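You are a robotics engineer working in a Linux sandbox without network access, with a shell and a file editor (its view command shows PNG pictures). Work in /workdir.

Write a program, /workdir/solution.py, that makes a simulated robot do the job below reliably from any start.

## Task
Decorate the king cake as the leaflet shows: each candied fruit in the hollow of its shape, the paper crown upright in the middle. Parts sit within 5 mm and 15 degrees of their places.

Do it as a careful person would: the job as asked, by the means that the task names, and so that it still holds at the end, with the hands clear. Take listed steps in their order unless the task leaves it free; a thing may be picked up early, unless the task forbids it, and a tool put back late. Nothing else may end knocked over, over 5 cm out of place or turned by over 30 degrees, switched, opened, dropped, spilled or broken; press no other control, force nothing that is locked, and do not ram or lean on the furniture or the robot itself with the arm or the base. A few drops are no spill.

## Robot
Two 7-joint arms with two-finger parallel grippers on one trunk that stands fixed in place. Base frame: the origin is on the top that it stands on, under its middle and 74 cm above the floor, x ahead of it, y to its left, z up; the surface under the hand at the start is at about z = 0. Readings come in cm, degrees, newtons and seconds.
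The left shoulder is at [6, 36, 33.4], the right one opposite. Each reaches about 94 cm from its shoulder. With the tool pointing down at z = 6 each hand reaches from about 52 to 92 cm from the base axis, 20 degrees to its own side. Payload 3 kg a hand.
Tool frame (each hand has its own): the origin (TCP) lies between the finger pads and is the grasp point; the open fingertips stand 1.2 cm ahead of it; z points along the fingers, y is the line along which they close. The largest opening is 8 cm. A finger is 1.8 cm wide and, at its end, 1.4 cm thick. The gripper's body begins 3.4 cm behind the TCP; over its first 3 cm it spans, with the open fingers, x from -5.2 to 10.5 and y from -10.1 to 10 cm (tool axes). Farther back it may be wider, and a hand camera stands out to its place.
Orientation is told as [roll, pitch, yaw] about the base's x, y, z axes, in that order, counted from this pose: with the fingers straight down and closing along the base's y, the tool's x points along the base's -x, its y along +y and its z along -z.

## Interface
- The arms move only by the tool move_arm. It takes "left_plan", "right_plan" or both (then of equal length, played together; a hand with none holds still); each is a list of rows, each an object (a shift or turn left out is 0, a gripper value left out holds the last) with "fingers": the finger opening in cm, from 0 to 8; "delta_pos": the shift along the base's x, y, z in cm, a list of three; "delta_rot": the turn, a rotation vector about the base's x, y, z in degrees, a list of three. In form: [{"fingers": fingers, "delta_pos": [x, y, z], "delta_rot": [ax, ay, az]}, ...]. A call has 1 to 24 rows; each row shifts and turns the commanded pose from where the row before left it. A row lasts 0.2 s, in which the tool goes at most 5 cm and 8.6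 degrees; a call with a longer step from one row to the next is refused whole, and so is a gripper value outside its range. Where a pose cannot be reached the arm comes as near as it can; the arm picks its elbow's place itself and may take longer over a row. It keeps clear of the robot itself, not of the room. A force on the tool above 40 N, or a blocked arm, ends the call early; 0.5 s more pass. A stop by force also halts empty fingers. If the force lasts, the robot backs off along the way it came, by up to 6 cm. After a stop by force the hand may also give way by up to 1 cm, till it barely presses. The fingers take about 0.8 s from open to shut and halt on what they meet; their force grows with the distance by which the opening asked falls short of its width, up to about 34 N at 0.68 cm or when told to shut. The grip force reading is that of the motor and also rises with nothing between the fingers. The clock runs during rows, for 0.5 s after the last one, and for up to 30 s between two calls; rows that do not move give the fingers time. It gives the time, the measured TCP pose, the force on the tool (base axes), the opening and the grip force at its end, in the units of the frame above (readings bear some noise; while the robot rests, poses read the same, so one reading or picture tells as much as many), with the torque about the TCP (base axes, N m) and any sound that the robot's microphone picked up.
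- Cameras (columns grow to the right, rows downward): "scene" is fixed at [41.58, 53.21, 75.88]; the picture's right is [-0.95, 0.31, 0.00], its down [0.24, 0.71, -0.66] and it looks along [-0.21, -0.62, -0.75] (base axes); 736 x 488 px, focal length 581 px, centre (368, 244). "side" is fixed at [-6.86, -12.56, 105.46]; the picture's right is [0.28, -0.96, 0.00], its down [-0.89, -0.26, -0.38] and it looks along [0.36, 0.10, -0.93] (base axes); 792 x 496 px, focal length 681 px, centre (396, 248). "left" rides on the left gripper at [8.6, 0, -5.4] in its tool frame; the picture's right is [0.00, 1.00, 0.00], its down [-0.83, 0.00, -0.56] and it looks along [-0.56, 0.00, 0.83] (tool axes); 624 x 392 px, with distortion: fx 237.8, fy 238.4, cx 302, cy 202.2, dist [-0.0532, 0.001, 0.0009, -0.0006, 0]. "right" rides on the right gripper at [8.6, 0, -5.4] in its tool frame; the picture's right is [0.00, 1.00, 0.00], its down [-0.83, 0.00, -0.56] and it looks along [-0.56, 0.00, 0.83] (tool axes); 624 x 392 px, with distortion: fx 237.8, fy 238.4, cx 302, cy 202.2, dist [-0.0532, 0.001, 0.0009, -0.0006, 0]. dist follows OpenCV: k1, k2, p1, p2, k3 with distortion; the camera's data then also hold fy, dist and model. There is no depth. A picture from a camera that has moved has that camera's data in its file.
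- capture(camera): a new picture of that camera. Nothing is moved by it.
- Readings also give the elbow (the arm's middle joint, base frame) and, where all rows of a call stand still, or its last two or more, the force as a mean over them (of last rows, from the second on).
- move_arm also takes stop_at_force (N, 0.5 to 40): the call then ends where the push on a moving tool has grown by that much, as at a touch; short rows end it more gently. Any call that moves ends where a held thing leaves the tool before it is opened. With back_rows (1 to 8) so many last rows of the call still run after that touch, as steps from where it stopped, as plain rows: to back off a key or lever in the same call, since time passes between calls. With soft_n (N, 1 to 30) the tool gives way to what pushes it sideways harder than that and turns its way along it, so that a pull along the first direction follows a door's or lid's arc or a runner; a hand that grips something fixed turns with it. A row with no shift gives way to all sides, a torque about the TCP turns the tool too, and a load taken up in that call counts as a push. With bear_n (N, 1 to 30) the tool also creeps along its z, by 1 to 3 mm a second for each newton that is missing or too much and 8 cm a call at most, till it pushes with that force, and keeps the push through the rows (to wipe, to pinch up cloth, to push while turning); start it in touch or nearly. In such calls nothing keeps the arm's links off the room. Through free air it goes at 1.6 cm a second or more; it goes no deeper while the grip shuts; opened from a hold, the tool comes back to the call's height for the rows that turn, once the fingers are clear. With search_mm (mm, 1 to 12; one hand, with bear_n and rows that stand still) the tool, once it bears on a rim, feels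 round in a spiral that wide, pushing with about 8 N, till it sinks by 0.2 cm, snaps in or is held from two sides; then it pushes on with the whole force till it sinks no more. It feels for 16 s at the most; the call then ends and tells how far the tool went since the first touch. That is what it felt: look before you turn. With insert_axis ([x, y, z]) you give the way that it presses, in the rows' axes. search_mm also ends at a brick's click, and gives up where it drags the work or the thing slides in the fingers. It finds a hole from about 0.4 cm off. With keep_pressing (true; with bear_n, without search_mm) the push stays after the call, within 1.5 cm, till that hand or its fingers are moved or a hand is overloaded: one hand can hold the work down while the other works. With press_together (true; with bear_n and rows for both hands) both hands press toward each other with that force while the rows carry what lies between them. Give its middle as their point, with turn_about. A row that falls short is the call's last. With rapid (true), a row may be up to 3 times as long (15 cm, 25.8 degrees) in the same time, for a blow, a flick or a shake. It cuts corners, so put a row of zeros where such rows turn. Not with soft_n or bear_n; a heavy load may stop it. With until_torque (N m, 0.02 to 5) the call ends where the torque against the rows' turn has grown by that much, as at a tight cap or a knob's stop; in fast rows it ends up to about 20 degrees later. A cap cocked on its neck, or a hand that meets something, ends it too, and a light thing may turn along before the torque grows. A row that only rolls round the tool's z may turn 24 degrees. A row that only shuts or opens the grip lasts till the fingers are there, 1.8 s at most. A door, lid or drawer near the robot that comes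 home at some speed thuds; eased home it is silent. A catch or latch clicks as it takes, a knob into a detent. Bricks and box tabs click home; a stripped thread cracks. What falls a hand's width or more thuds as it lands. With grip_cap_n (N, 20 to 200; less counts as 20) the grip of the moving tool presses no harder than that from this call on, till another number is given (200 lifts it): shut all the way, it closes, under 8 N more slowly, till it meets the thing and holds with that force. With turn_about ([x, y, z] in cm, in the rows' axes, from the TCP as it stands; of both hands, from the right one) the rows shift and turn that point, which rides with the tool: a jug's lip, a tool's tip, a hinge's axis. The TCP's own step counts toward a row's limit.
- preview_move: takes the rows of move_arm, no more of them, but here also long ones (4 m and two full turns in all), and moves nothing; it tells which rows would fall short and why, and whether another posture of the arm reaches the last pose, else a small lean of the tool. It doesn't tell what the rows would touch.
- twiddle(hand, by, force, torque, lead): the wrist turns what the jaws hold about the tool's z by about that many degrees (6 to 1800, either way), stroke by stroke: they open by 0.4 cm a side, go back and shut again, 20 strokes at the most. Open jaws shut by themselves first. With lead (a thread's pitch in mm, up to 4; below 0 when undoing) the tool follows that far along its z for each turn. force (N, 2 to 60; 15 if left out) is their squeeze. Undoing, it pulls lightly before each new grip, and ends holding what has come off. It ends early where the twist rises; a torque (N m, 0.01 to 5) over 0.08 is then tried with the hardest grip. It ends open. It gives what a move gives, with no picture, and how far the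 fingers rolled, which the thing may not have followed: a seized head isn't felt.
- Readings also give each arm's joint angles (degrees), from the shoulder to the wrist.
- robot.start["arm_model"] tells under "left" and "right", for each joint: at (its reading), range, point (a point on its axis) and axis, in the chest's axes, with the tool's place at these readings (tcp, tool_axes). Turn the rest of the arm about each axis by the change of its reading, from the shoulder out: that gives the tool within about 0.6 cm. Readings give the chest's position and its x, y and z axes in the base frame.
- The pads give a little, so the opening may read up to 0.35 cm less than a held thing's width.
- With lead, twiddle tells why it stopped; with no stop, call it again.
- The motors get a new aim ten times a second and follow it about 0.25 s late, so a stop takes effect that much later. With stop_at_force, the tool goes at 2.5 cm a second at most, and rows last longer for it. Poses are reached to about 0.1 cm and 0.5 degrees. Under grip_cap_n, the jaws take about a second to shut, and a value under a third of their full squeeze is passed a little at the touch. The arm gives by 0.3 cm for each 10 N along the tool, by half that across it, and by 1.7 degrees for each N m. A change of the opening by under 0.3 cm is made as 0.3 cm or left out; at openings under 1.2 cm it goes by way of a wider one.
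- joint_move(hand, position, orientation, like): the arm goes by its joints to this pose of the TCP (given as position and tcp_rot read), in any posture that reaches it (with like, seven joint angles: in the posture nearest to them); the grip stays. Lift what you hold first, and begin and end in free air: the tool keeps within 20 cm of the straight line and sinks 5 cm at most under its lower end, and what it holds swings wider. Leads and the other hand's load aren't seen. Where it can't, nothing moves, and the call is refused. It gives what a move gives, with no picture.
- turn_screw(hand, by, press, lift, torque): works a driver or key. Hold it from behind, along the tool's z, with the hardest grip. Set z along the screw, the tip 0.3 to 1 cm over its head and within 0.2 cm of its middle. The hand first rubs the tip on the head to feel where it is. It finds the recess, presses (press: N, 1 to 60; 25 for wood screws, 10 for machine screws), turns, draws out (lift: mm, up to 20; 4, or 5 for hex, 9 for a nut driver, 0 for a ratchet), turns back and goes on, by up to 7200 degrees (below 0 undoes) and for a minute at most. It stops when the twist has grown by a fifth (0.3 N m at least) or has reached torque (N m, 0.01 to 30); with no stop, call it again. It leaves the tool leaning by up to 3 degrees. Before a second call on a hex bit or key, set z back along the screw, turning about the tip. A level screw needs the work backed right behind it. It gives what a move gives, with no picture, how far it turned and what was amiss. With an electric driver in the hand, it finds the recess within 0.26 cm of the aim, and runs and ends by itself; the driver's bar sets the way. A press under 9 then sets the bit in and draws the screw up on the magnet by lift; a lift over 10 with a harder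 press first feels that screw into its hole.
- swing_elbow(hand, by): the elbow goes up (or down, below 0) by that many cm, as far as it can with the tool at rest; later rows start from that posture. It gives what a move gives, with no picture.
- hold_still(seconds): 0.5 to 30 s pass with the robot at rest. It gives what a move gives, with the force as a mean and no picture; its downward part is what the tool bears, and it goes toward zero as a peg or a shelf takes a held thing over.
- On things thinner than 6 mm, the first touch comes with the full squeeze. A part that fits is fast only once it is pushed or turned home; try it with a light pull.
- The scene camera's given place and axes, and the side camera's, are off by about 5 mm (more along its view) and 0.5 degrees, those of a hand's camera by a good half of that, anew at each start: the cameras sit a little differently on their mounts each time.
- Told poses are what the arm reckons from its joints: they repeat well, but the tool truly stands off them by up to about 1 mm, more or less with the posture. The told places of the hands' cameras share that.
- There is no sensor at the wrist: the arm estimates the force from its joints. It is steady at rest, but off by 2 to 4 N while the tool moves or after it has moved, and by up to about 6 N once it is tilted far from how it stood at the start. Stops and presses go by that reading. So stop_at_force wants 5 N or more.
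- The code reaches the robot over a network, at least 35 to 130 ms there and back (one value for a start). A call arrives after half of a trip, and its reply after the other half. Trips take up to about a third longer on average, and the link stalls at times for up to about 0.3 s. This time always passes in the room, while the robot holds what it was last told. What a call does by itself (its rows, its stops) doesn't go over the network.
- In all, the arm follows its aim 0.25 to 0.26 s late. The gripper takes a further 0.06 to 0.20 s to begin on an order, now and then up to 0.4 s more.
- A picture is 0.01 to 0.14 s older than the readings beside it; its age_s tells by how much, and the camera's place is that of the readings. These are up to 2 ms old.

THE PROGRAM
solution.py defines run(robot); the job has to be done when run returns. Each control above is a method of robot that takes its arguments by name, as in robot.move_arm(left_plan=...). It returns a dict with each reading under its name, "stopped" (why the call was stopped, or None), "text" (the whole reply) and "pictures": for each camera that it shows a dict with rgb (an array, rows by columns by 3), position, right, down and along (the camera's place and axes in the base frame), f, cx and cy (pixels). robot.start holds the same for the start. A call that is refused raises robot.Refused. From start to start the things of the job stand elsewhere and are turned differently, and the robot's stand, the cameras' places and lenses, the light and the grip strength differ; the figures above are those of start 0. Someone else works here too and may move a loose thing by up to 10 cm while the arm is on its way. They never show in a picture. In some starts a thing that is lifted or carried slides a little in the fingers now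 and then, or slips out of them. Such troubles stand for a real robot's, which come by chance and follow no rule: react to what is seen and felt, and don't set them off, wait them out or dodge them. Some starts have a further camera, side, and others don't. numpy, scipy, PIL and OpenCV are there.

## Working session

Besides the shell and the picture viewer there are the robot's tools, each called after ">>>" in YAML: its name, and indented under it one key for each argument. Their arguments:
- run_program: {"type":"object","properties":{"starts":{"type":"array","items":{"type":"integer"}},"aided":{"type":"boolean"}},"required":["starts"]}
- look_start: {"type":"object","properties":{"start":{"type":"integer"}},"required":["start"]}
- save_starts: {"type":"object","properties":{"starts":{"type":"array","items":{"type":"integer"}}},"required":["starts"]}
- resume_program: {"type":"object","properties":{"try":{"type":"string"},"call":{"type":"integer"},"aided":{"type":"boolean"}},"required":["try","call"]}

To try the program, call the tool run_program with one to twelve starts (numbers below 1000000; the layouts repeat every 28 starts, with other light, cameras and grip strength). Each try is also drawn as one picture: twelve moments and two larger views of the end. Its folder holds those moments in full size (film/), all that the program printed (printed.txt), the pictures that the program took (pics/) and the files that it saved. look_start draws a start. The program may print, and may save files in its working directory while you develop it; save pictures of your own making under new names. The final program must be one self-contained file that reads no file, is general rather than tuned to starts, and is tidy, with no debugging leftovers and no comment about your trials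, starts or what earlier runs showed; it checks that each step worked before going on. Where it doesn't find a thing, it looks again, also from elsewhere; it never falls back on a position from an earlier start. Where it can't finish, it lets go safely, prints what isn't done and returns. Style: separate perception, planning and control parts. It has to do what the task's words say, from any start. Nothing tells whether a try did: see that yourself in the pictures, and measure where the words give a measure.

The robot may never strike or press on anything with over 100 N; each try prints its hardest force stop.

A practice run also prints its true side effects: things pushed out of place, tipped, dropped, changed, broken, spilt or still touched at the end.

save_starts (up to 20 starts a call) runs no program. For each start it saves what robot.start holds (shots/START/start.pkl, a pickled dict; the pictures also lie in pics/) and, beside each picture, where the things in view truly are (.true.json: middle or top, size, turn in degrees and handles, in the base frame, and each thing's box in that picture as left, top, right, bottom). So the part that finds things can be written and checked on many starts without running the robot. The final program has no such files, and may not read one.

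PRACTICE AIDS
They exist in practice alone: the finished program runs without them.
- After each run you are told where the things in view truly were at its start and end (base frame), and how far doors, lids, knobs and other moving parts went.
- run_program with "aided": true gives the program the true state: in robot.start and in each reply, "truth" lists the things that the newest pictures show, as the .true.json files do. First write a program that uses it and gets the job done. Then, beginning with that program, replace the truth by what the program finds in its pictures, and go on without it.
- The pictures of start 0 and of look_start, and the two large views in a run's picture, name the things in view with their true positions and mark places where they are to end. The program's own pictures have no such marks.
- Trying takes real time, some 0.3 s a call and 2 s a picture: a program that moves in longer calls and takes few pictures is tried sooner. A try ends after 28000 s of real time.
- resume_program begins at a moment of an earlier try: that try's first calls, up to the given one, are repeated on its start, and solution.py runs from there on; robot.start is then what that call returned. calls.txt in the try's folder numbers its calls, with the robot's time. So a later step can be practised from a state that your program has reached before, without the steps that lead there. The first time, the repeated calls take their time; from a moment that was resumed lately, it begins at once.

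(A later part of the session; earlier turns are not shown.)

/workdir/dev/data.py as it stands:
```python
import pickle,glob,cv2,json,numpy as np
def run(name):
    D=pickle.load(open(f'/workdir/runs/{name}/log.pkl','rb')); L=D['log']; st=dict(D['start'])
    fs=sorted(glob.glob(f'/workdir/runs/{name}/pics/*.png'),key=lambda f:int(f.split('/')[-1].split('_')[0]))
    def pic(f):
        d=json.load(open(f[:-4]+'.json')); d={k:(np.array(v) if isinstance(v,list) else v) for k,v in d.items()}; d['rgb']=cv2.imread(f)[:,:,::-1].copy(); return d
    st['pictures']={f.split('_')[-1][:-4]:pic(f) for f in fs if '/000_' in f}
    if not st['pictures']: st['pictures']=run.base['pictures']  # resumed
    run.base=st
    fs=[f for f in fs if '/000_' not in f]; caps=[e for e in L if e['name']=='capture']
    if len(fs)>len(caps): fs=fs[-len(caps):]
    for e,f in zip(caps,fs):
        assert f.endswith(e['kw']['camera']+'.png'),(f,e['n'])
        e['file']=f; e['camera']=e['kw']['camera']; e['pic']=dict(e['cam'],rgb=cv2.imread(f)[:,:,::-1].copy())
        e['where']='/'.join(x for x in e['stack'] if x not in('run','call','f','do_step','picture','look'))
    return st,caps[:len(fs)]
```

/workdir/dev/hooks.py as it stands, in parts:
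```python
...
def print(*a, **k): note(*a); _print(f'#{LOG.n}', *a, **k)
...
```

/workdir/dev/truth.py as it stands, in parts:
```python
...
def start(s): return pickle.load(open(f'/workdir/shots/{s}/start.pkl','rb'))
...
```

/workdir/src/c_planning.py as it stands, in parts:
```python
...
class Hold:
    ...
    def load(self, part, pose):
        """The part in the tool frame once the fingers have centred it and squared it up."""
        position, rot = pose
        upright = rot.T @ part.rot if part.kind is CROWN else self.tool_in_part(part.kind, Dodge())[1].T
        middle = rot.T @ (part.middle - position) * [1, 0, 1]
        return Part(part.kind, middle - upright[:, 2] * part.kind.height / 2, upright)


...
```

```bash
cd /workdir && cat dev/gexp5.py; echo ------; cat dev/build.sh; echo -----; cat dev/plain.py; echo ----; cat /tmp/gr.py; ls runs | tail -60
```

```text
import random, collections, pickle
def run(robot):
    h=min(('left','right'),key=lambda h:robot.start[h+'_position'][2]); t=[robot.start['time_s']]; R=random.Random(1)
    def rd(r):
        dt=r['time_s']-t[0]; t[0]=r['time_s']
        return (r[h+'_opening'],r[h+'_grip_force'],round(dt,1),bool(r['stopped']))
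    def call(rows,**kw): return rd(robot.move_arm(**{h+'_plan':rows},**kw))
    W=round(robot.start[h+'_opening']-1.3,1); f=open('out.txt','w'); LOG={}
    for name,n,rows,kw in TESTS:
        o=LOG[name]=[]
        for k in range(n):
            call([{'fingers':round(W+R.uniform(1.0,1.4),2)}])
            o.append((call(rows,**kw),rd(robot.hold_still(seconds=0.5))))
        hard=[x for x in o if max(x[0][1],x[1][1])>LIM or x[0][3] or x[1][3]]
        rest=[x for x in o if x not in hard]; bump=[x for x in rest if x[0][1]>x[1][1]+3]
        med=lambda v: sorted(v)[len(v)//2] if v else None
        print(name,'hard',len(hard),'bump',len(bump),'of',n,'| soft o',med([x[1][0] for x in rest]),'F',med([x[1][1] for x in rest]),'dt',med([x[0][2] for x in rest]),'|',' '.join('%.2f/%.0f(%.1f)>%.2f/%.0f'%(*x[0][:3],*x[1][:2]) for x in hard[:3]),file=f,flush=True)
    call([{'fingers':W+1.3}]); pickle.dump(LOG,open('log2.pkl','wb'))
LIM=19
F=lambda w:[{'fingers':w}]
------
#!/bin/bash
# usage: build.sh final | dev
cd /workdir; cat src/*.py > solution.py
[ $1 = dev ] && cat dev/hooks.py >> solution.py
python3 -m py_compile solution.py && wc -l solution.py
-----
"""usage: plain.py RUN a b : calls of an unlogged run with the TCP pose at each hand picture"""
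import sys,json,glob,numpy as np
r,a,b=sys.argv[1],int(sys.argv[2]),int(sys.argv[3])
calls=[l.split() for l in open(f'/workdir/runs/{r}/calls.txt')]
fs=[f for f in sorted(glob.glob(f'/workdir/runs/{r}/pics/*.json')) if '/000_' not in f and 'true' not in f]
A=np.array([[0,1,0],[-.83,0,-.56],[-.56,0,.83]]).T; k=0; t0=0
for c in calls:
    n=int(c[0]); s=f'{n}{c[3][0]}+{float(c[1])-t0:.1f} '; t0=float(c[1])
    if c[3]=='capture':
        d=json.load(open(fs[k])); R=np.array([d['right'],d['down'],d['along']]).T@np.linalg.inv(A); p=d['position']-R@[8.6,0,-5.4]
        s=f'{n}c {fs[k].split("/")[-1][:-5]} {p.round(1).tolist()} lean {np.degrees(np.arccos(np.clip(-R[2,2],-1,1))):.0f}\n'; k+=1
    if a<=n<=b: print(s,end='')
----
import pickle,glob,numpy as np
out=[]
for f in sorted(glob.glob('/workdir/runs/*/log.pkl')):
    try: L=pickle.load(open(f,'rb'))['log']
    except Exception as e: continue
    prev=None
    for i,e in enumerate(L):
        if 'read' not in e: continue
        kw=e['kw']
        for h in ('left','right'):
            rows=kw.get(h+'_plan')
            if rows and any('fingers' in r for r in rows) and prev:
                nxt=next((x['read'] for x in L[i+1:] if 'read' in x and x['name']!='capture'),None)
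                out.append(dict(run=f.split('/')[-2],n=e['n'],h=h,rows=len(rows),ask=[r['fingers'] for r in rows if 'fingers' in r][-1],frm=prev[h+'_opening'],o=e['read'][h+'_opening'],F=e['read'][h+'_grip_force'],
                  dt=e['read']['time_s']-prev['time_s'],grip='grip_gently' in e['stack'],stack=e['stack'][-4:],kw={k:v for k,v in kw.items() if 'plan' not in k},o2=nxt and nxt[h+'_opening'],F2=nxt and nxt[h+'_grip_force'],text=e['read'].get('text','')))
        prev=e['read']
pickle.dump(out,open('/tmp/gr.pkl','wb'))
G=[g for g in out if g['grip'] and g['ask']<g['frm'] and g['rows']==1 and g['run']>='020']
print(len(out),len(G),{str(g['kw']) for g in out})
for a in sorted({g['ask'] for g in G}):
    H=[g for g in G if g['ask']==a]
    if len(H)<8: continue
    F=np.array([g['F'] for g in H]); print('ask',a,len(H),'F q',np.quantile(F,[0,.05,.5,.95,.99,1]).round(1),'dt q',np.quantile([g['dt'] for g in H],[0,.5,.9,.99,1]).round(1),'open q',np.quantile([g['o'] for g in H],[0,.05,.5,.95,1]).round(2))
for g in G:
    if g['F']>15.5 or (g['ask']>5 and g['F']>9): print(g['run'],g['n'],g['h'][0],'from',g['frm'],'ask',g['ask'],'o',g['o'],'F',g['F'],'dt %.1f'%g['dt'],'next',g['o2'],g['F2'])
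026_start59
027_start59
028_start59
029_start57
029_start58
029_start60
029_start61
029_start62
029_start63
029_start64
029_start66
030_start63
031_start63
032_start103
032_start56
032_start68
032_start69
032_start70
032_start71
032_start72
032_start73
032_start74
032_start76
032_start78
032_start87
033_start87
034_start105
034_start107
034_start74
034_start80
034_start81
034_start82
034_start83
034_start84
034_start85
034_start86
034_start93
034_start95
035_start74
036_start74
037_start112
037_start116
038_start199
038_start200
038_start201
038_start202
038_start203
038_start204
038_start205
038_start206
038_start207
038_start213
038_start214
038_start219
039_start199
039_start213
039_start214
040_start213
041_start213
042_start213
```

```bash
cd /workdir/dev && OMP_NUM_THREADS=1 python3 /tmp/gr.py | head -60; cat > /tmp/gr2.py <<'E'
import pickle,numpy as np,collections
out=pickle.load(open('/tmp/gr.pkl','rb'))
G=[g for g in out if g['grip'] and g['ask']<g['frm'] and g['rows']==1 and g['run']>='020']
by=collections.defaultdict(lambda:collections.defaultdict(list))
for g in G: by[g['run']][g['ask']].append(g)
for r in sorted(by):
    s=r+' '
    for a,n in ((1.66,'or'),(1.22,'st'),(2.37,'fig'),(1.74,'ch'),(5.32,'cr')):
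        H=[g for g in by[r].get(a,[]) if g['F']>1]
        if H: s+=f"| {n} "+' '.join('%.2f/%.0f'%(g['o']-a,g['F']) for g in H[:3])
    if len(s)>60: print(s)
E
python3 /tmp/gr2.py
```

```text
3241 614 {'{}'}
ask 1.22 132 F q [ 4.3  5.2  8.4 13.3 14.5 16.8] dt q [1.  1.1 1.4 1.6 1.8] open q [1.39 1.4  1.42 1.44 1.47]
ask 1.66 113 F q [ 5.3  6.2  8.9 12.6 14.4 15.4] dt q [0.9 1.1 1.4 1.8 1.8] open q [1.8  1.82 1.86 1.91 1.92]
ask 1.71 16 F q [ 5.7  6.1  8.4 10.9 11.9 12.1] dt q [0.9 1.2 1.5 1.7 1.7] open q [1.84 1.84 1.87 1.9  1.9 ]
ask 1.74 117 F q [ 0.1  6.   8.4 11.7 13.2 26.1] dt q [1.  1.2 1.8 1.9 2. ] open q [1.35 1.89 1.94 1.98 2.  ]
ask 1.8 18 F q [ 5.7  6.4  7.6 10.2 10.7 10.8] dt q [1.  1.2 1.8 2.  2. ] open q [1.91 1.91 1.95 1.99 2.01]
ask 2.37 120 F q [ 6.2  6.8  9.1 12.2 14.5 15.9] dt q [1.  1.2 1.9 2.1 2.1] open q [2.48 2.51 2.58 2.64 2.64]
ask 2.48 19 F q [ 4.8  5.6  6.9 15.9 19.6 20.5] dt q [1.  1.2 1.5 1.9 2. ] open q [2.07 2.48 2.6  2.65 2.65]
ask 5.32 61 F q [ 0.4  1.3  3.2 19.2 24.9 27.1] dt q [1.  1.2 1.4 1.9 2. ] open q [4.88 5.14 5.36 5.42 5.46]
021_start59 175 r from 4.1 ask 2.48 o 2.07 F 20.5 dt 1.4 next 4.1 0.0
021_start77 248 r from 6.94 ask 5.32 o 4.88 F 21.7 dt 1.5 next 5.3 0.2
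029_start66 302 r from 6.94 ask 5.32 o 4.94 F 18.2 dt 1.3 next 5.38 2.7
032_start73 322 r from 6.94 ask 5.32 o 4.99 F 19.2 dt 1.6 next 5.28 0.1
032_start87 178 l from 2.7 ask 1.22 o 1.41 F 16.8 dt 1.1 next 1.41 16.4
032_start87 252 l from 3.42 ask 1.74 o 1.35 F 26.1 dt 1.5 next 1.71 0.1
034_start107 282 r from 6.93 ask 5.32 o 5.37 F 10.5 dt 1.5 next 5.1 20.9
034_start107 306 l from 6.84 ask 5.32 o 5.22 F 23.4 dt 1.0 next 5.34 0.6
039_start213 175 r from 4.11 ask 2.37 o 2.48 F 15.9 dt 1.1 next 2.55 9.1
039_start213 293 r from 6.92 ask 5.32 o 5.14 F 27.1 dt 1.2 next 5.37 0.0
021_start79 | st 0.21/12 0.21/12 0.18/10| cr 0.08/6 0.06/3 0.00/6
029_start57 | or 0.20/7 0.22/7 0.22/8| st 0.20/8 0.20/7 0.20/7| fig 0.21/9 0.21/9 0.23/8| ch 0.22/6 0.20/6 0.20/7| cr 0.08/2
029_start58 | or 0.22/7 0.20/8 0.22/7| st 0.20/8 0.20/7 0.21/7| fig 0.21/9 0.21/10 0.24/8| ch 0.19/8 0.20/7 0.19/8| cr 0.06/3
029_start60 | or 0.23/8 0.19/9 0.19/9| st 0.19/8 0.19/8 0.19/8| fig 0.22/9 0.22/9 0.22/9| ch 0.22/8 0.18/9 0.18/8| cr 0.05/3
029_start61 | or 0.20/10 0.20/9 0.20/9| st 0.19/10 0.19/7 0.19/10| fig 0.21/11 0.21/9 0.21/9| ch 0.20/8 0.20/9 0.20/9| cr -0.04/9
029_start62 | or 0.16/14 0.16/13 0.18/11| st 0.19/11 0.19/11 0.19/11| fig 0.17/12 0.17/11 0.16/10| ch 0.16/12 0.20/11 0.16/12| cr -0.14/4
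029_start63 | or 0.20/10 0.20/10 0.20/10| st 0.18/10 0.21/8 0.21/7| fig 0.20/9 0.20/9 0.20/9| ch 0.21/9 0.21/10 0.18/9| cr 0.10/4
029_start64 | or 0.20/9 0.20/9 0.20/9| st 0.20/7 0.20/8 0.20/7| fig 0.21/10 0.24/9 0.24/8| ch 0.17/9 0.17/8 0.17/9| cr -0.10/4
029_start66 | or 0.21/8 0.21/8 0.21/8| st 0.20/8 0.20/9 0.22/9| fig 0.22/8 0.22/8 0.22/10| ch 0.18/9 0.20/8 0.20/8| cr -0.38/18
032_start103 | or 0.20/8 0.20/8 0.20/10| st 0.22/6 0.20/6 0.22/7| fig 0.21/10 0.21/9 0.19/9| ch 0.18/9 0.22/8 0.20/7| cr 0.14/7
032_start56 | or 0.21/9 0.19/10 0.21/10| st 0.20/9 0.20/10 0.18/10| fig 0.17/10 0.20/9 0.19/11| ch 0.19/10 0.17/9 0.20/10| cr 0.01/1
032_start68 | or 0.16/12 0.16/12 0.20/10| st 0.19/10 0.19/10 0.19/10| fig 0.14/8 0.18/11 0.18/12| ch 0.20/11 0.20/10 0.16/12| cr 0.04/2
032_start69 | or 0.21/9 0.23/8 0.21/8| st 0.21/10 0.21/10 0.21/7| fig 0.21/8 0.21/8 0.21/8| ch 0.21/8 0.21/8 0.21/9| cr 0.08/3 0.06/3
032_start70 | or 0.19/12 0.16/14 0.16/12| st 0.18/12 0.18/13 0.18/12| fig 0.11/15 0.18/11 0.18/12| ch 0.15/11 0.19/9 0.15/12| cr 0.07/4
032_start71 | or 0.18/10 0.21/11 0.16/12| st 0.20/11 0.20/11 0.20/11| fig 0.17/13 0.14/8 0.13/7| ch 0.18/11 0.17/11 0.16/10| cr 0.00/5
032_start72 | or 0.19/10 0.19/10 0.19/11| st 0.18/10 0.25/11 0.22/8| fig 0.18/10 0.18/10 0.18/10| ch 0.19/10 0.19/10 0.19/9| cr 0.10/4
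032_start73 | or 0.23/9 0.23/8 0.23/8| st 0.19/6 0.22/6 0.22/6| fig 0.25/8 0.22/8 0.25/8| ch 0.21/7 0.21/8 0.21/8| cr -0.33/19 0.02/2
032_start74 | or 0.23/7 0.23/8 0.23/8| st 0.21/6 0.21/6 0.21/6| fig 0.27/7 0.27/8 0.23/7| ch 0.21/6 0.21/7 0.24/8| cr 0.07/2
032_start76 | or 0.23/5 0.23/8 0.23/7| st 0.21/6 0.21/5 0.21/5| fig 0.23/7 0.27/7 0.27/7| ch 0.24/7 0.24/7 0.21/7
032_start78 | or 0.25/6 0.26/6 0.25/6| st 0.21/5 0.21/4 0.21/5| fig 0.26/6 0.26/7 0.26/6| ch 0.24/6 0.24/5 0.24/7| cr 0.10/3
032_start87 | or 0.14/15 0.17/13 0.17/12| st 0.19/12 0.19/13 0.19/17| fig 0.15/13 0.15/10 0.15/12| ch -0.39/26 0.15/12 0.15/13| cr 0.05/4 -0.01/2
034_start105 | or 0.23/8 0.21/7 0.23/8| st 0.18/10 0.20/8 0.21/8| fig 0.20/9 0.19/10 0.20/9| ch 0.21/7 0.20/9 0.18/8| cr 0.09/4
034_start107 | or 0.20/10 0.20/12 0.20/11| st 0.22/8 0.19/8 0.19/8| fig 0.18/10 0.21/9 0.18/11| ch 0.18/10 0.18/11 0.18/9| cr 0.05/10 -0.10/23 0.05/4
034_start74 | or 0.23/7 0.23/8 0.20/8| st 0.21/6 0.21/6 0.21/5| fig 0.23/8 0.27/7 0.27/9| ch 0.24/7 0.21/7 0.21/8| cr 0.10/2 0.04/2
034_start80 | or 0.17/11 0.17/12 0.17/12| st 0.19/13 0.19/12 0.19/13| fig 0.12/12 0.18/10 0.18/11| ch 0.12/9 0.15/9 0.18/12| cr 0.02/1
034_start81 | or 0.23/8 0.22/9 0.22/8| st 0.21/6 0.19/7 0.19/8| fig 0.23/7 0.22/9 0.23/9| ch 0.21/6 0.21/7 0.21/7| cr 0.11/3 0.08/3
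034_start82 | or 0.18/12 0.20/10 0.20/9| st 0.21/10 0.18/10 0.18/10| fig 0.17/10 0.17/12 0.22/9| ch 0.18/7 0.18/10 0.18/9| cr -0.08/5
034_start83 | or 0.25/7 0.25/6 0.25/6| st 0.21/5 0.21/4 0.21/6| fig 0.25/6 0.23/7 0.23/7| ch 0.24/6 0.26/7 0.24/8| cr 0.06/2 0.13/2
034_start84 | or 0.26/6 0.26/6 0.23/6| st 0.22/5 0.22/5 0.22/4| fig 0.24/7 0.27/7 0.24/7| ch 0.21/6 0.24/6 0.24/6| cr 0.05/2 -0.01/1
034_start85 | or 0.19/13 0.19/12 0.19/11| st 0.18/12 0.18/12 0.22/8| fig 0.18/12 0.18/11 0.18/11| ch 0.19/8 0.19/8 0.19/8| cr 0.03/3
034_start86 | or 0.17/10 0.17/12 0.17/11| st 0.18/11 0.18/11 0.22/14| fig 0.17/11 0.17/12 0.17/9| ch 0.17/12 0.17/9 0.17/9| cr -0.09/4
034_start93 | or 0.20/9 0.18/11 0.22/11| st 0.21/7 0.21/8 0.21/8| fig 0.19/9 0.21/8 0.19/11| ch 0.19/11 0.19/8 0.21/8| cr 0.06/3
034_start95 | or 0.25/5 0.25/7 0.25/7| st 0.20/6 0.23/5 0.20/5| fig 0.24/7 0.24/6 0.24/7| ch 0.23/7 0.23/6 0.23/7| cr 0.07/3
036_start74 | fig 0.27/9 0.23/7| ch 0.24/7 0.21/6 0.21/8| cr 0.10/3 0.10/3
037_start112 | or 0.20/8 0.23/7 0.23/8| st 0.19/8 0.19/7 0.19/8| fig 0.21/10 0.21/9 0.24/8| ch 0.18/8 0.24/9 0.21/7| cr 0.02/1
037_start116 | or 0.20/9 0.21/7 0.20/8| st 0.21/7 0.20/6 0.21/6| fig 0.20/9 0.22/9 0.22/8| ch 0.23/8 0.19/8 0.20/7| cr 0.08/2
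039_start199 | or 0.18/11 0.18/9 0.18/11| st 0.18/10 0.18/10 0.18/10| fig 0.19/9 0.19/9 0.19/9| ch 0.18/10 0.18/8 0.18/10| cr 0.04/4
039_start213 | or 0.15/13 0.15/12 0.19/11| st 0.19/14 0.19/14 0.19/13| fig 0.11/16 0.15/10 0.15/11| ch 0.15/11 0.15/7 0.15/10| cr -0.18/27
039_start214 | or 0.20/9 0.20/10 0.20/10| st 0.20/12 0.20/7 0.19/12| fig 0.21/10 0.21/10 0.21/10| ch 0.20/9 0.20/8 0.18/10| cr 0.02/4 -0.12/4
```

```bash
cd /workdir && for r in 040_start213 041_start213 042_start213; do echo == $r; ls runs/$r | head -20; cat runs/$r/out.txt 2>/dev/null | cut -c1-220; done; for f in runs/*/out.txt; do echo $f $(wc -l < $f); done
```

```text
== 040_start213
calls.txt
film
film.png
printed.txt
solution.py
== 041_start213
calls.txt
film
film.png
out.txt
pics
printed.txt
solution.py
2.0 2.00/0(1.9) 2.00/0(1.1) 2.00/0(1.1)
2.0 2.00/0(1.2) 2.00/0(1.1) 2.00/0(1.1)
2.0 2.00/0(1.2) 2.00/0(1.1) 2.00/0(1.1)
2.0 2.00/0(1.2) 2.00/0(1.1) 2.00/0(1.1)
1.95 2.00/0(1.2) 2.00/0(1.1) 2.00/0(1.1)
1.95 2.00/0(1.0) 2.00/0(1.1) 2.00/0(1.1)
1.95 2.00/0(1.2) 2.00/0(1.2) 2.00/0(1.0)
1.95 2.00/0(1.0) 2.00/0(1.1) 2.00/0(1.1)
1.9 1.89/0(1.2) 1.89/1(1.1) 1.89/0(1.1)
1.9 1.89/0(1.2) 1.89/0(1.1) 1.89/0(1.1)
1.9 1.89/0(1.2) 1.89/0(1.1) 1.89/0(1.1)
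1.9 1.89/0(1.0) 1.89/0(1.1) 1.89/0(1.1)
1.85 1.81/2(1.0) 1.81/1(1.1) 1.81/1(1.1)
1.85 1.85/1(1.2) 1.85/1(1.1) 1.85/0(1.1)
1.85 1.89/0(5.6) 1.89/1(1.1) 1.89/1(1.1)
1.85 1.89/0(5.6) 1.89/0(1.1) 1.89/0(1.1)
1.8 1.81/1(1.3) 1.81/1(1.0) 1.81/1(1.2)
1.8 1.70/5(1.4) 1.70/5(1.1) 1.70/6(1.1)
1.8 1.70/5(1.4) 1.70/5(1.1) 1.70/5(1.1)
1.8 1.70/5(1.5) 1.70/5(1.0) 1.70/6(1.1)
1.74 1.78/2(1.3) 1.78/2(1.1) 1.78/2(1.1)
1.74 1.70/6(1.4) 1.70/5(1.1) 1.70/6(1.1)
1.74 1.78/2(1.2) 1.78/3(1.1) 1.78/3(1.2)
1.74 1.70/0(2.0) 1.70/0(1.1) 1.70/0(1.1)
== 042_start213
calls.txt
film
film.png
log2.pkl
out.txt
pics
printed.txt
solution.py
plain 1.42 hard 0 bump 0 of 14 | soft o 1.44 F 0.0 dt 1.0 | 
soft  1.42 hard 0 bump 0 of 14 | soft o 1.44 F 0.1 dt 1.0 | 
stop  1.42 hard 0 bump 0 of 14 | soft o 1.44 F 0.1 dt 1.0 | 
plain 1.39 hard 7 bump 0 of 14 | soft o 1.44 F 2.7 dt 1.0 | 1.41/32(1.0)>1.37/32 1.37/33(1.0)>1.37/32 1.37/32(1.0)>1.37/32
soft  1.39 hard 7 bump 0 of 14 | soft o 1.44 F 2.6 dt 1.0 | 1.37/32(1.6)>1.37/32 1.37/32(1.0)>1.37/32 1.37/32(1.0)>1.37/32
stop  1.39 hard 7 bump 0 of 14 | soft o 1.44 F 2.6 dt 1.0 | 1.37/32(1.0)>1.37/32 1.37/32(1.0)>1.37/32 1.37/32(1.3)>1.37/32
plain 1.36 hard 3 bump 0 of 14 | soft o 1.44 F 3.4 dt 1.0 | 1.41/14(1.0)>1.37/35 1.37/36(2.0)>1.37/35 1.37/35(1.7)>1.37/35
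soft  1.36 hard 0 bump 0 of 14 | soft o 1.44 F 3.4 dt 1.0 | 
stop  1.36 hard 0 bump 0 of 14 | soft o 1.44 F 3.6 dt 1.0 | 
plain 1.33 hard 0 bump 5 of 14 | soft o 1.41 F 7.5 dt 1.7 | 
soft  1.33 hard 0 bump 4 of 14 | soft o 1.41 F 7.2 dt 1.7 | 
stop  1.33 hard 0 bump 7 of 14 | soft o 1.41 F 7.1 dt 1.5 | 
plain 1.30 hard 0 bump 0 of 14 | soft o 1.41 F 10.1 dt 1.2 | 
soft  1.30 hard 0 bump 0 of 14 | soft o 1.41 F 10.0 dt 1.2 | 
stop  1.30 hard 0 bump 0 of 14 | soft o 1.41 F 10.1 dt 1.2 | 
plain 1.27 hard 0 bump 0 of 14 | soft o 1.41 F 10.0 dt 1.2 | 
soft  1.27 hard 0 bump 0 of 14 | soft o 1.41 F 9.8 dt 1.2 | 
stop  1.27 hard 0 bump 0 of 14 | soft o 1.41 F 10.0 dt 1.2 | 
plain 1.24 hard 0 bump 0 of 14 | soft o 1.41 F 10.3 dt 1.0 | 
soft  1.24 hard 0 bump 0 of 14 | soft o 1.41 F 10.2 dt 1.0 | 
stop  1.24 hard 0 bump 0 of 14 | soft o 1.41 F 10.4 dt 1.0 | 
runs/024_start59/out.txt 32
runs/025_start59/out.txt 7
runs/026_start59/out.txt 3
runs/027_start59/out.txt 8
runs/028_start59/out.txt 8
runs/033_start87/out.txt 7
runs/041_start213/out.txt 24
runs/042_start213/out.txt 21
```

```bash
cd /workdir && cat dev/hooks.py; echo ----; cat dev/resume.py; echo ----; cat dev/ed.py
```

```text
# ---------------- development hooks (never part of the final program) ----------------
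import pickle, sys, time, traceback
np.set_printoptions(precision=2, suppress=True, linewidth=200)
KINDS = {'candied orange': ORANGE, 'candied cherry': CHERRY, 'candied fig': FIG, 'candied pumpkin strip': STRIP, 'paper crown': CROWN}

class Logged:
    def __init__(s, robot):
        s.r = robot; s.start = robot.start; s.Refused = robot.Refused; s.n = 0; s.log = []; s.last = robot.start; s.truth = robot.start.get('truth'); s.notes = []
    def __getattr__(s, name):
        def call(**kw):
            stack = [f.name for f in traceback.extract_stack()[:-1] if not f.name.startswith(('<', '_'))]
            s.n += 1
            try: r = getattr(s.r, name)(**kw)
            except s.Refused as e:
                s.log.append(dict(n=s.n, name=name, kw=kw, stack=stack, refused=str(e))); raise
            if name != 'capture': s.last = r
            else: s.truth = r.get('truth')
            e = dict(n=s.n, name=name, kw=kw, stack=stack, truth=r.get('truth'), read={k: v for k, v in s.last.items() if k not in ('pictures', 'truth', 'arm_model')})
            if name == 'capture': e['cam'] = {k: v for k, v in r['pictures'][kw['camera']].items() if k != 'rgb'}
            e['scene'] = _snap(); s.log.append(e)
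            return r
        return call

def true_part(t):
    c = np.array(t['centre'], float); k = KINDS[t['name']]
    return Part(k, c - k.height / 2 * UP, turn_z(np.radians(t['yaw'])))

def _traced(cls, name, show):
    plain = getattr(cls, name)
    def f(self, *a, **k):
        r = plain(self, *a, **k); show(self, r, *a); return r
    setattr(cls, name, f)
def note(*a, **k): LOG.notes.append((LOG.n, ' '.join(str(x) for x in a)))
_print = print
def print(*a, **k): note(*a); _print(f'#{LOG.n}', *a, **k)
_traced(Job, 'choose_transfer', lambda j, t, k: note('no transfer' if t is None else f"{t.part.kind.name[:6]}{'' if t.seat in j.scene.seats else '>spot'} {t.pick.hold.hand[0]}{t.pick.hold.lean_degrees:+d}{'E' * t.pick.hold.by_ends} c{t.cost:.0f} {t.part.foot[:2]}"))
_traced(Hands, 'grip_gently', lambda h, r, hand, k, w: note(f"grip {h.opening(hand)} {h.squeeze(hand)}N"))
def _placed(j, r, hand, seat, reach, watch):
    p = j.scene.parts[-1]; note('off', p.middle - seat.middle, round(np.degrees(p.misfit(seat)[1])))
_traced(Job, 'set_down', _placed)
_traced(Job, 'examine', lambda j, r, p: print('examined', p.kind.name, p in j.scene.parts, *[np.round(x, 2) for x in min(p.misfit(s) for s in j.scene.seats)]))
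def _held(e, r, view, pose, load):
    if r is not load: note('held', None if r is None else r.middle - load.middle)
_traced(Perception, 'measure_held', _held)
def _survey(j, r):
    s = j.scene; note('cake', s.cake.xy, round(np.degrees(s.cake.yaw), 1), 'dishes', len(s.dishes), 'leaflet', len(s.leaflets), 'edges', np.array([s.far_edge, s.right_edge, s.left_edge]) - s.cake.xy[[0, 1, 1]], 'parts', len(s.parts), j.planner.working_hands)
_traced(Job, 'survey', _survey)
def _snap():
    s = JOB.scene
    return dict(parts=[(p.kind.name, p.foot.copy(), p.rot.copy(), p.doubt) for p in s.parts], cake=s.cake and (s.cake.xy.copy(), s.cake.yaw), dishes=[(d.xy, d.yaw) for d in s.dishes], leaflets=[(d.xy, d.yaw) for d in s.leaflets],
                edges=(s.far_edge, s.right_edge, s.left_edge), casts={k: [np.median(v, 0)] * len(v) for k, v in JOB.eyes.casts.items() if v}, corr={k: v.copy() for k, v in JOB.eyes.corrections.items()}, loads={h: (p.kind.name, p.foot.copy(), p.rot.copy()) for h, p in JOB.loads.items()})

def run(robot):
    global LOG, JOB
    LOG = Logged(robot); t0 = time.process_time()
    JOB = Job(LOG)
    try: JOB.run()
    except Exception: traceback.print_exc(file=sys.stdout)
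    finally:
        print('pics', sum(e['name'] == 'capture' for e in LOG.log), 'cpu', round(time.process_time() - t0), 'sim', LOG.last['time_s'])
        pickle.dump(dict(log=LOG.log, notes=LOG.notes, end=_snap(), start={k: v for k, v in robot.start.items() if k != 'pictures'}), open('log.pkl', 'wb'))
----
"""usage: resume.py RUN N [extra python]  -> dev solution that restores the scene known at call N"""
import sys,pickle,base64,subprocess,zlib; sys.path.insert(0,'/workdir/dev')
import data,numpy as np
r,n=sys.argv[1],int(sys.argv[2])
st,C=data.run(r); L=pickle.load(open(f'/workdir/runs/{r}/log.pkl','rb'))['log']
s=next(e for e in L if e['n']>n and 'scene' in e)['scene']
for p in st['pictures'].values(): p.pop('rgb')
st.pop('truth',None)
blob=base64.b64encode(zlib.compress(pickle.dumps((st,s)))).decode()
subprocess.run(['/workdir/dev/build.sh','dev'])
open('/workdir/solution.py','a').write(f'''
import base64, zlib
def run(robot):
    global LOG, JOB
    st, s = pickle.loads(zlib.decompress(base64.b64decode("{blob}")))
    LOG = Logged(robot); now = LOG.start; LOG.start = st
    JOB = j = Job(LOG); j.hands.reply = now; j.hands.aims = {{h: j.hands.pose(h) for h in HANDS}}
    N = {{k.name: k for k in LEAFLET_STEPS}}; sc = j.scene
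    sc.put_cake(Flat(*s['cake'])); sc.parts = [Part(N[n], f, R, d) for n, f, R, d in s['parts']]
    sc.dishes = [Flat(*d) for d in s['dishes']]; sc.leaflets = [Flat(*d) for d in s['leaflets']]
    sc.far_edge, sc.right_edge, sc.left_edge = s['edges']
    for k, v in s['corr'].items(): j.eyes.corrections[k][:] = v
    j.eyes.casts.update(s['casts']); j.planner.choose_rest(); j.survey = lambda: None
    try:
        exec({sys.argv[3] if len(sys.argv)>3 else ''!r}, globals(), dict(j=j, sc=sc))
        j.run()
    except Exception: traceback.print_exc(file=sys.stdout)
    finally:
        pickle.dump(dict(log=LOG.log, notes=LOG.notes, end=_snap(), start={{k: v for k, v in st.items() if k != 'pictures'}}), open('log.pkl', 'wb'))
''')
----
def sub(path, old, new):
    s=open(path).read(); assert s.count(old)==1,(path,old,s.count(old)); open(path,'w').write(s.replace(old,new))
def cut(path, start, end, new):
    s=open(path).read(); assert s.count(start)==1,(path,start,s.count(start)); i=s.index(start); j=s.index(end,i+1) if end else len(s); open(path,'w').write(s[:i]+new+s[j:])
A='/workdir/src/a_common.py'; B='/workdir/src/b_perception.py'; C='/workdir/src/c_planning.py'; D='/workdir/src/d_control.py'; J='/workdir/src/e_job.py'
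```

```bash
cd /workdir && for r in 025_start59 026_start59 027_start59 028_start59 033_start87; do echo == $r; grep -A12 '^TESTS' runs/$r/solution.py | cut -c1-260 | head -12; cat runs/$r/out.txt | cut -c1-260; done; echo; cut -c1-160 runs/024_start59/out.txt
```

```text
== 025_start59
2.42 3.71 2.57/9 2.57/9 2.57/9 | 2.42 4.56 2.53/10 2.53/10 2.53/10 | 2.42 4.52 2.57/9 2.57/9 2.57/8 | 2.42 3.86 2.57/8 2.55/8 2.55/8
2.42 4.15 2.52/10 2.52/10 2.52/10 | 2.42 4.11 2.52/10 2.52/10 2.52/10 | 2.42 4.32 2.53/10 2.52/10 2.52/10 | 2.42 4.52 2.53/8 2.53/8 2.53/8
2.42 3.64 2.53/8 2.53/8 2.53/8 | 2.42 3.54 2.53/8 2.53/9 2.53/8 | 2.42 4.62 2.53/8 2.53/9 2.53/8 | 2.42 4.03 2.53/8 2.53/8 2.53/8
2.42 4.52 2.52/10 2.53/9 2.53/8 | 2.42 3.54 2.53/8 2.53/8 2.53/8 | 2.42 4.05 2.53/8 2.53/8 2.53/9 | 2.42 4.44 2.52/10 2.52/10 2.52/10
2.42 3.83 2.52/10 2.52/10 2.52/9 | 2.42 4.73 2.53/9 2.53/9 2.53/8 | 2.42 4.62 2.53/8 2.53/8 2.53/9 | 2.42 3.54 2.53/8 2.53/8 2.53/8
2.42 3.54 2.52/10 2.52/10 2.52/9 | 2.42 4.22 2.53/9 2.53/9 2.53/9 | 2.42 4.73 2.48/14 2.53/9 2.53/9 | 2.42 4.03 2.55/7 2.55/7 2.55/6
2.42 3.76 2.52/10 2.53/8 2.53/8 | 2.42 4.03 2.55/7 2.55/7 2.55/7 | 2.42 3.55 2.52/8 2.52/9 2.52/8 | 2.42 3.83 2.52/8 2.52/8 2.52/8
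2.42 4.11 2.52/8 2.52/9 2.52/9 | 2.42 4.11 2.48/15 2.19/27 2.40/0 | 
== 026_start59
TESTS=[(2.31,12,(.5,5))]
2.31 2.43/8 2.43/8 2.43/8 | 2.31 2.45/8 2.43/8 2.43/9 | 2.31 2.43/8 2.43/9 2.43/9 | 2.31 2.41/10 2.41/9 2.41/9 | 2.31 2.43/8 2.43/8 2.43/9
2.31 2.40/14 2.43/8 2.43/8 | 2.31 2.41/9 2.41/9 2.41/10 | 2.31 2.43/8 2.43/9 2.43/9 | 2.31 2.43/8 2.43/8 2.43/8 | 2.31 2.43/8 2.43/8 2.43/8
2.31 2.41/10 2.41/10 2.41/10 | 2.31 2.43/8 2.43/8 2.43/9
== 027_start59
TESTS=[(1.70,15,(.5,)),(1.64,15,(.5,)),(1.58,10,(.5,))]
1.7 1.84/11 1.84/11 | 1.7 1.84/12 1.84/11 | 1.7 1.85/10 1.85/8 | 1.7 1.85/12 1.84/12 | 1.7 1.85/9 1.85/8
1.7 1.84/12 1.84/12 | 1.7 1.85/9 1.85/9 | 1.7 1.85/10 1.85/10 | 1.7 1.85/9 1.85/9 | 1.7 1.85/9 1.85/9
1.7 1.85/10 1.85/10 | 1.7 1.85/11 1.85/11 | 1.7 1.85/10 1.85/10 | 1.7 1.85/10 1.85/10 | 1.7 1.85/11 1.85/10
1.64 1.84/12 1.84/12 | 1.64 1.84/14 1.84/14 | 1.64 1.84/12 1.84/11 | 1.64 1.80/14 1.80/15 | 1.64 1.80/14 1.80/14
1.64 1.84/12 1.84/12 | 1.64 1.84/12 1.84/12 | 1.64 1.80/15 1.80/15 | 1.64 1.84/12 1.84/12 | 1.64 1.84/12 1.84/12
1.64 1.84/12 1.84/12 | 1.64 1.82/15 1.82/15 | 1.64 1.82/15 1.82/14 | 1.64 1.82/15 1.82/15 | 1.64 1.84/12 1.84/12
1.58 1.80/19 1.80/19 | 1.58 1.80/15 1.82/15 | 1.58 1.80/16 1.80/15 | 1.58 1.80/15 1.80/15 | 1.58 1.80/18 1.80/17
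1.58 1.80/19 1.80/18 | 1.58 1.80/18 1.80/19 | 1.58 1.80/18 1.80/18 | 1.58 1.80/18 1.80/18 | 1.58 1.80/18 1.80/18
== 028_start59
TESTS=[(1.80,15,(.5,)),(1.74,15,(.5,)),(1.68,10,(.5,))]
1.8 1.96/9 1.96/8 | 1.8 1.94/10 1.94/10 | 1.8 1.94/9 1.94/9 | 1.8 1.94/10 1.94/10 | 1.8 1.94/9 1.94/8
1.8 1.94/8 1.96/9 | 1.8 1.96/8 1.96/8 | 1.8 1.94/9 1.94/8 | 1.8 1.94/8 1.94/8 | 1.8 1.94/9 1.94/8
1.8 1.94/9 1.94/9 | 1.8 1.94/8 1.94/8 | 1.8 1.94/9 1.94/9 | 1.8 1.94/8 1.94/8 | 1.8 1.94/8 1.94/8
1.74 1.89/11 1.89/11 | 1.74 1.87/13 1.89/11 | 1.74 1.89/11 1.89/12 | 1.74 1.89/13 1.89/11 | 1.74 1.90/10 1.90/10
1.74 1.90/9 1.90/9 | 1.74 1.90/10 1.90/9 | 1.74 1.90/9 1.90/8 | 1.74 1.90/9 1.90/9 | 1.74 1.90/9 1.90/9
1.74 1.89/11 1.87/10 | 1.74 1.90/9 1.90/8 | 1.74 1.89/10 1.89/9 | 1.74 1.89/10 1.89/10 | 1.74 1.87/11 1.87/10
1.68 1.85/12 1.85/12 | 1.68 1.84/12 1.84/12 | 1.68 1.84/12 1.84/12 | 1.68 1.84/12 1.84/11 | 1.68 1.84/12 1.84/11
1.68 1.85/11 1.85/11 | 1.68 1.84/12 1.85/11 | 1.68 1.84/12 1.84/12 | 1.68 1.84/11 1.84/12 | 1.68 1.84/9 1.84/10
== 033_start87
TESTS=[('A5.32',40,F(5.32),{}),('A5.2',40,F(5.2),{}),('A5.1',40,F(5.1),{}),('A5.0',30,F(5.0),{}),('soft',40,F(5.32),dict(soft_n=20)),('stop',40,F(5.32),dict(stop_at_force=30)),('A5.4',30,F(5.4),{})]
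A5.32 latched 3 of 40 [((5.19, 3), 1), ((5.19, 4), 3), ((5.22, 5), 2), ((5.34, 3), 1), ((5.37, 3), 1), ((5.37, 4), 10), ((5.4, 4), 18), ((5.4, 5), 1)] [((5.34, 2.5, 1.4, True), (5.37, 3.6, 1.1, False)), ((5.22, 5.4, 1.1, True), (5.19, 4.0, 1.1, False)), ((5.19
A5.2 latched 8 of 40 [((5.19, 0), 25), ((5.22, 2), 1), ((5.22, 3), 6)] [((5.16, 4.3, 1.2, True), (5.16, 3.7, 1.1, False)), ((5.16, 3.5, 1.1, True), (5.16, 3.4, 1.1, False)), ((5.16, 3.7, 1.4, True), (5.16, 3.7, 1.1, False)), ((5.16, 3.9, 1.2, True), (5.16, 4.2
A5.1 latched 0 of 40 [((5.13, 0), 40)] []
A5.0 latched 1 of 30 [((4.86, 3), 1), ((4.86, 4), 2), ((4.98, 1), 1), ((4.98, 2), 1), ((5.01, 1), 2), ((5.04, 0), 22)] [((4.98, 1.5, 1.1, True), (4.98, 1.1, 1.1, False))]
soft latched 0 of 40 [((5.34, 0), 40)] []
stop latched 0 of 40 [((5.34, 0), 40)] []
A5.4 latched 0 of 30 [((5.46, 0), 30)] []

2.66 3.71 2.31/3(1.1)S 2.64/0(1.0) 2.64/0(1.1) 2.64/0(1.1)
2.66 4.62 2.64/0(1.0) 2.64/0(1.0) 2.64/0(1.1) 2.64/0(1.0)
2.66 4.52 2.64/0(1.1) 2.64/0(1.1) 2.64/0(1.0) 2.64/0(1.1)
2.66 3.83 2.64/0(1.0) 2.64/0(1.1) 2.64/0(1.0) 2.64/0(1.1)
2.66 4.13 2.64/0(1.0) 2.64/0(1.0) 2.64/0(1.1) 2.64/0(1.0)
2.66 4.13 2.64/0(1.0) 2.64/0(1.0) 2.64/0(1.1) 2.64/0(1.0)
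2.66 4.33 2.64/0(1.0) 2.64/0(1.1) 2.64/0(1.0) 2.64/0(1.1)
2.66 4.52 2.64/0(1.2) 2.64/0(1.0) 2.64/0(1.1) 2.64/0(1.0)
2.6 3.64 2.64/0(0.9) 2.64/0(1.1) 2.64/0(1.0) 2.64/0(1.1)
2.6 3.54 2.64/0(0.9) 2.64/0(1.1) 2.64/0(1.0) 2.64/0(1.1)
2.6 4.62 2.64/0(1.0) 2.64/0(1.0) 2.64/0(1.1) 2.64/0(1.1)
2.6 4.03 2.64/0(1.0) 2.64/0(1.0) 2.64/0(1.1) 2.64/0(1.0)
2.6 4.52 2.64/0(0.9) 2.64/0(1.1) 2.64/0(1.1) 2.64/0(1.0)
2.6 3.54 2.64/0(1.0) 2.64/0(1.0) 2.64/0(1.1) 2.64/0(1.0)
2.6 4.13 2.64/0(1.1) 2.64/0(1.1) 2.64/0(1.0) 2.64/0(1.1)
2.6 4.44 2.64/0(1.2) 2.64/0(1.1) 2.64/0(1.0) 2.64/0(1.1)
2.54 3.83 2.53/0(1.0) 2.53/0(1.0) 2.53/0(1.1) 2.53/0(1.0)
2.54 4.73 2.53/0(0.9) 2.53/0(1.1) 2.53/0(1.1) 2.53/0(1.0)
2.54 4.62 2.53/0(1.1) 2.53/0(1.1) 2.53/0(1.0) 2.53/0(1.1)
2.54 3.54 2.53/0(1.0) 2.53/0(1.0) 2.53/0(1.1) 2.53/0(1.0)
2.54 3.54 2.53/0(1.0) 2.53/0(1.0) 2.53/0(1.1) 2.53/0(1.0)
2.54 4.23 2.53/0(1.1) 2.53/0(1.1) 2.53/0(1.0) 2.53/0(1.1)
2.54 4.73 2.53/0(1.0) 2.53/0(1.0) 2.53/0(1.1) 2.53/0(1.0)
2.54 4.03 2.53/0(1.1) 2.53/0(1.1) 2.53/0(1.0) 2.53/0(1.1)
2.48 3.72 2.53/0(1.1) 2.53/0(1.1) 2.53/0(1.0) 2.53/0(1.1)
2.48 4.03 2.53/0(1.0) 2.53/0(1.0) 2.53/0(1.1) 2.53/0(1.1)
2.48 3.54 2.53/0(1.0) 2.53/0(1.0) 2.53/0(1.1) 2.53/0(1.1)
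2.48 3.83 2.53/0(1.0) 2.53/0(1.1) 2.53/0(1.1) 2.53/0(1.0)
2.48 4.03 2.53/0(1.1) 2.53/0(1.1) 2.53/0(1.0) 2.53/0(1.1)
2.48 4.13 2.53/0(1.0) 2.53/0(1.0) 2.53/0(1.1) 2.53/0(1.0)
2.48 3.83 2.53/0(0.9) 2.53/0(1.1) 2.53/0(1.1) 2.53/0(1.0)
2.48 3.83 2.53/0(1.3) 2.53/0(1.1) 2.53/0(1.0) 2.53/0(1.1)
```

```bash
cd /workdir && tail -5 runs/042_start213/solution.py | cut -c1-400; cat > /tmp/g42.py <<'E'
import pickle,random
L=pickle.load(open('/workdir/runs/042_start213/log2.pkl','rb')); R=random.Random(1)
for name,o in L.items():
    rows=[(round(R.uniform(1.0,1.4),2),x) for x in o]
    if name.split()[1] in('1.39','1.36','1.33'):
        print(name,' '.join('%.2f:%s'%(f,('H' if max(x[0][1],x[1][1])>19 else 'b' if x[0][1]>x[1][1]+3 else '.')+'%.1f'%x[0][2]) for f,x in sorted(rows)))
        print('   in order',''.join(('H' if max(x[0][1],x[1][1])>19 else 'b' if x[0][1]>x[1][1]+3 else '.') for f,x in rows))
for name in ('plain 1.33','plain 1.36','plain 1.39'): print(name,[(x[0][:3],x[1][:2]) for x in L[name]])
E
python3 /tmp/g42.py
```

```text
        print(name,'hard',len(hard),'bump',len(bump),'of',n,'| soft o',med([x[1][0] for x in rest]),'F',med([x[1][1] for x in rest]),'dt',med([x[0][2] for x in rest]),'|',' '.join('%.2f/%.0f(%.1f)>%.2f/%.0f'%(*x[0][:3],*x[1][:2]) for x in hard[:3]),file=f,flush=True)
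    call([{'fingers':W+1.3}]); pickle.dump(LOG,open('log2.pkl','wb'))
LIM=19
F=lambda w:[{'fingers':w}]
TESTS=[('%s %.2f'%(name,w),14,F(w),kw) for w in (1.42,1.39,1.36,1.33,1.30,1.27,1.24) for name,kw in (('plain',{}),('soft ',dict(soft_n=20)),('stop ',dict(stop_at_force=30)))]
plain 1.39 1.05:.1.0 1.12:.1.0 1.13:H1.0 1.17:H1.0 1.20:.1.0 1.24:H1.3 1.24:H1.2 1.27:H1.4 1.28:H1.0 1.29:.1.0 1.33:.1.0 1.34:H1.0 1.35:.1.0 1.37:.1.0
   in order .H.H.H.H.H.H.H
soft  1.39 1.01:.1.0 1.07:.1.0 1.10:H1.6 1.15:.1.2 1.16:H1.0 1.17:H1.0 1.18:H1.0 1.20:.1.0 1.21:.1.0 1.22:H1.0 1.27:H1.0 1.28:.1.0 1.31:H1.0 1.32:.1.0
   in order .H.H.H.H.H.H.H
stop  1.39 1.01:H1.0 1.02:.1.0 1.07:H1.0 1.09:H1.3 1.16:.1.0 1.20:.1.0 1.20:.1.0 1.22:H1.3 1.24:H1.3 1.28:H1.0 1.31:.1.0 1.34:.1.0 1.39:H1.3 1.39:.1.0
   in order .H.H.H.H.H.H.H
plain 1.36 1.00:.1.0 1.11:.1.0 1.18:.1.9 1.21:H1.0 1.21:.1.1 1.22:.1.0 1.23:H1.7 1.30:.1.0 1.31:.1.0 1.32:.1.0 1.33:.1.0 1.35:.1.2 1.38:H2.0 1.38:.1.0
   in order HHH...........
soft  1.36 1.02:.1.0 1.08:.1.0 1.14:.1.0 1.14:.1.0 1.17:.1.0 1.18:.1.0 1.19:.1.1 1.20:.1.0 1.22:.1.0 1.22:.1.2 1.23:.1.0 1.24:.1.0 1.25:.1.0 1.35:.1.0
   in order ..............
stop  1.36 1.01:.1.0 1.01:.1.0 1.01:.1.0 1.03:.1.0 1.07:.1.0 1.09:.1.0 1.10:.1.2 1.23:.1.0 1.27:.1.2 1.32:.1.0 1.32:.1.0 1.33:.1.0 1.34:.1.0 1.34:.1.2
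   in order ..............
plain 1.33 1.03:.1.9 1.04:b1.0 1.06:.1.7 1.07:.1.7 1.10:.1.6 1.11:b1.0 1.13:.1.7 1.14:b1.2 1.18:.2.1 1.19:b1.0 1.21:b1.0 1.25:.1.7 1.28:.1.7 1.30:.1.8
   in order ..b.b..b.b...b
soft  1.33 1.01:.1.7 1.01:.1.7 1.01:b1.0 1.04:.1.7 1.06:b1.0 1.08:.1.7 1.08:b1.0 1.15:.1.7 1.17:.2.0 1.20:.2.1 1.24:b1.0 1.29:.1.7 1.33:.1.7 1.36:.1.7
   in order ...b....b..bb.
stop  1.33 1.06:b1.2 1.09:.1.7 1.09:b1.0 1.13:b1.0 1.16:b1.0 1.21:.1.7 1.22:b1.0 1.23:.1.5 1.25:.1.8 1.26:.1.6 1.27:b1.0 1.28:.1.7 1.32:.1.7 1.39:b1.0
   in order b.bbbb....b.b.
plain 1.33 [((1.41, 7.3, 1.8), (1.41, 7.6)), ((1.41, 7.4, 1.6), (1.41, 7.6)), ((1.41, 13.3, 1.0), (1.41, 7.2)), ((1.41, 7.1, 1.7), (1.41, 7.4)), ((1.41, 14.0, 1.2), (1.41, 6.8)), ((1.41, 7.2, 1.9), (1.41, 7.5)), ((1.41, 7.3, 1.7), (1.41, 7.5)), ((1.41, 13.7, 1.0), (1.41, 7.7)), ((1.41, 7.2, 1.7), (1.41, 7.5)), ((1.41, 13.3, 1.0), (1.41, 7.1)), ((1.41, 7.2, 1.7), (1.41, 6.9)), ((1.41, 6.9, 2.1), (1.41, 7.4)), ((1.41, 7.6, 1.7), (1.41, 7.7)), ((1.41, 13.3, 1.0), (1.41, 7.3))]
plain 1.36 [((1.41, 13.8, 1.0), (1.37, 34.9)), ((1.37, 35.6, 2.0), (1.37, 34.9)), ((1.37, 34.7, 1.7), (1.37, 35.3)), ((1.44, 4.4, 1.9), (1.44, 4.0)), ((1.44, 4.0, 1.0), (1.44, 3.4)), ((1.44, 3.3, 1.0), (1.44, 3.2)), ((1.44, 3.7, 1.0), (1.44, 3.0)), ((1.44, 3.5, 1.0), (1.44, 3.9)), ((1.44, 3.6, 1.0), (1.44, 4.0)), ((1.44, 4.0, 1.0), (1.44, 3.3)), ((1.44, 3.7, 1.2), (1.44, 2.9)), ((1.44, 4.0, 1.0), (1.44, 3.2)), ((1.44, 4.2, 1.0), (1.44, 3.5)), ((1.44, 3.3, 1.1), (1.44, 3.5))]
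plain 1.39 [((1.44, 2.8, 1.0), (1.44, 2.7)), ((1.41, 31.8, 1.0), (1.37, 31.8)), ((1.44, 2.6, 1.0), (1.44, 2.8)), ((1.37, 32.8, 1.0), (1.37, 31.7)), ((1.44, 2.9, 1.0), (1.44, 2.7)), ((1.37, 32.2, 1.0), (1.37, 32.0)), ((1.44, 2.1, 1.0), (1.44, 2.8)), ((1.37, 32.1, 1.4), (1.37, 32.3)), ((1.44, 2.1, 1.0), (1.44, 2.6)), ((1.37, 32.2, 1.3), (1.37, 32.4)), ((1.44, 3.1, 1.0), (1.44, 2.9)), ((1.37, 32.2, 1.0), (1.37, 32.0)), ((1.44, 2.8, 1.0), (1.44, 2.6)), ((1.41, 32.0, 1.2), (1.37, 31.7))]
```

```bash
cd /workdir && cat > dev/gexp6.py <<'E'
import random, pickle
def run(robot):
    h=min(('left','right'),key=lambda h:robot.start[h+'_position'][2]); t=[robot.start['time_s']]; R=random.Random(1)
    def rd(r):
        dt=r['time_s']-t[0]; t[0]=r['time_s']
        return (r[h+'_opening'],r[h+'_grip_force'],round(dt,1),bool(r['stopped']))
    def call(rows,**kw): return rd(robot.move_arm(**{h+'_plan':rows},**kw))
    W=round(robot.start[h+'_opening']-1.3,1); f=open('out.txt','w'); LOG={}
    for name,n,calls in TESTS:
        o=LOG[name]=[]
        for k in range(n):
            call([{'fingers':round(W+R.uniform(1.0,1.4),2)}])
            for rows,kw in calls: last=call(rows,**kw)
            o.append((last,rd(robot.hold_still(seconds=0.5))))
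        code=lambda x:'H' if max(x[0][1],x[1][1])>LIM else 'S' if x[0][3] or x[1][3] else 'b' if x[0][1]>x[1][1]+3 else '.'
        med=lambda v: sorted(v)[len(v)//2] if v else None
        rest=[x for x in o if code(x)!='H']
        print(name,''.join(map(code,o)),'o',med([x[1][0] for x in rest]),'F',med([x[1][1] for x in rest]),'dt',med([x[0][2] for x in rest]),file=f,flush=True)
    call([{'fingers':W+1.3}]); pickle.dump(LOG,open('log2.pkl','wb'))
LIM=19
F=lambda *ws:([{'fingers':round(w,2)} for w in ws],{})
def shaky(*ws,tail=3):
    rows=[{'fingers':round(w,2)} for w in ws]+[{} for _ in range(tail)]
    return ([dict(r,delta_pos=[0,0,0.03*(-1)**i]) for i,r in enumerate(rows)],{})
E
cat dev/gexp6.py > solution.py; cat >> solution.py <<'E'
TESTS=[('%s %.2f'%(name,w),8,calls) for w in (1.39,1.36,1.33) for name,calls in (
 ('plain   ',[F(w)]),
 ('2call .5',[F(w+.5),F(w)]),
 ('2call.33',[F(w+.33),F(w)]),
 ('2call .2',[F(w+.2),F(w)]),
 ('2rows .5',[F(w+.5,w)]),
 ('ramp .3 ',[F(w+.9,w+.6,w+.3,w)]),
 ('shaky   ',[shaky(w)]),
 ('shakyrmp',[shaky(*[w+.1*i for i in range(8,-1,-1)])]),
 )]
E
python3 -m py_compile solution.py && echo ok
```

```text
ok
```

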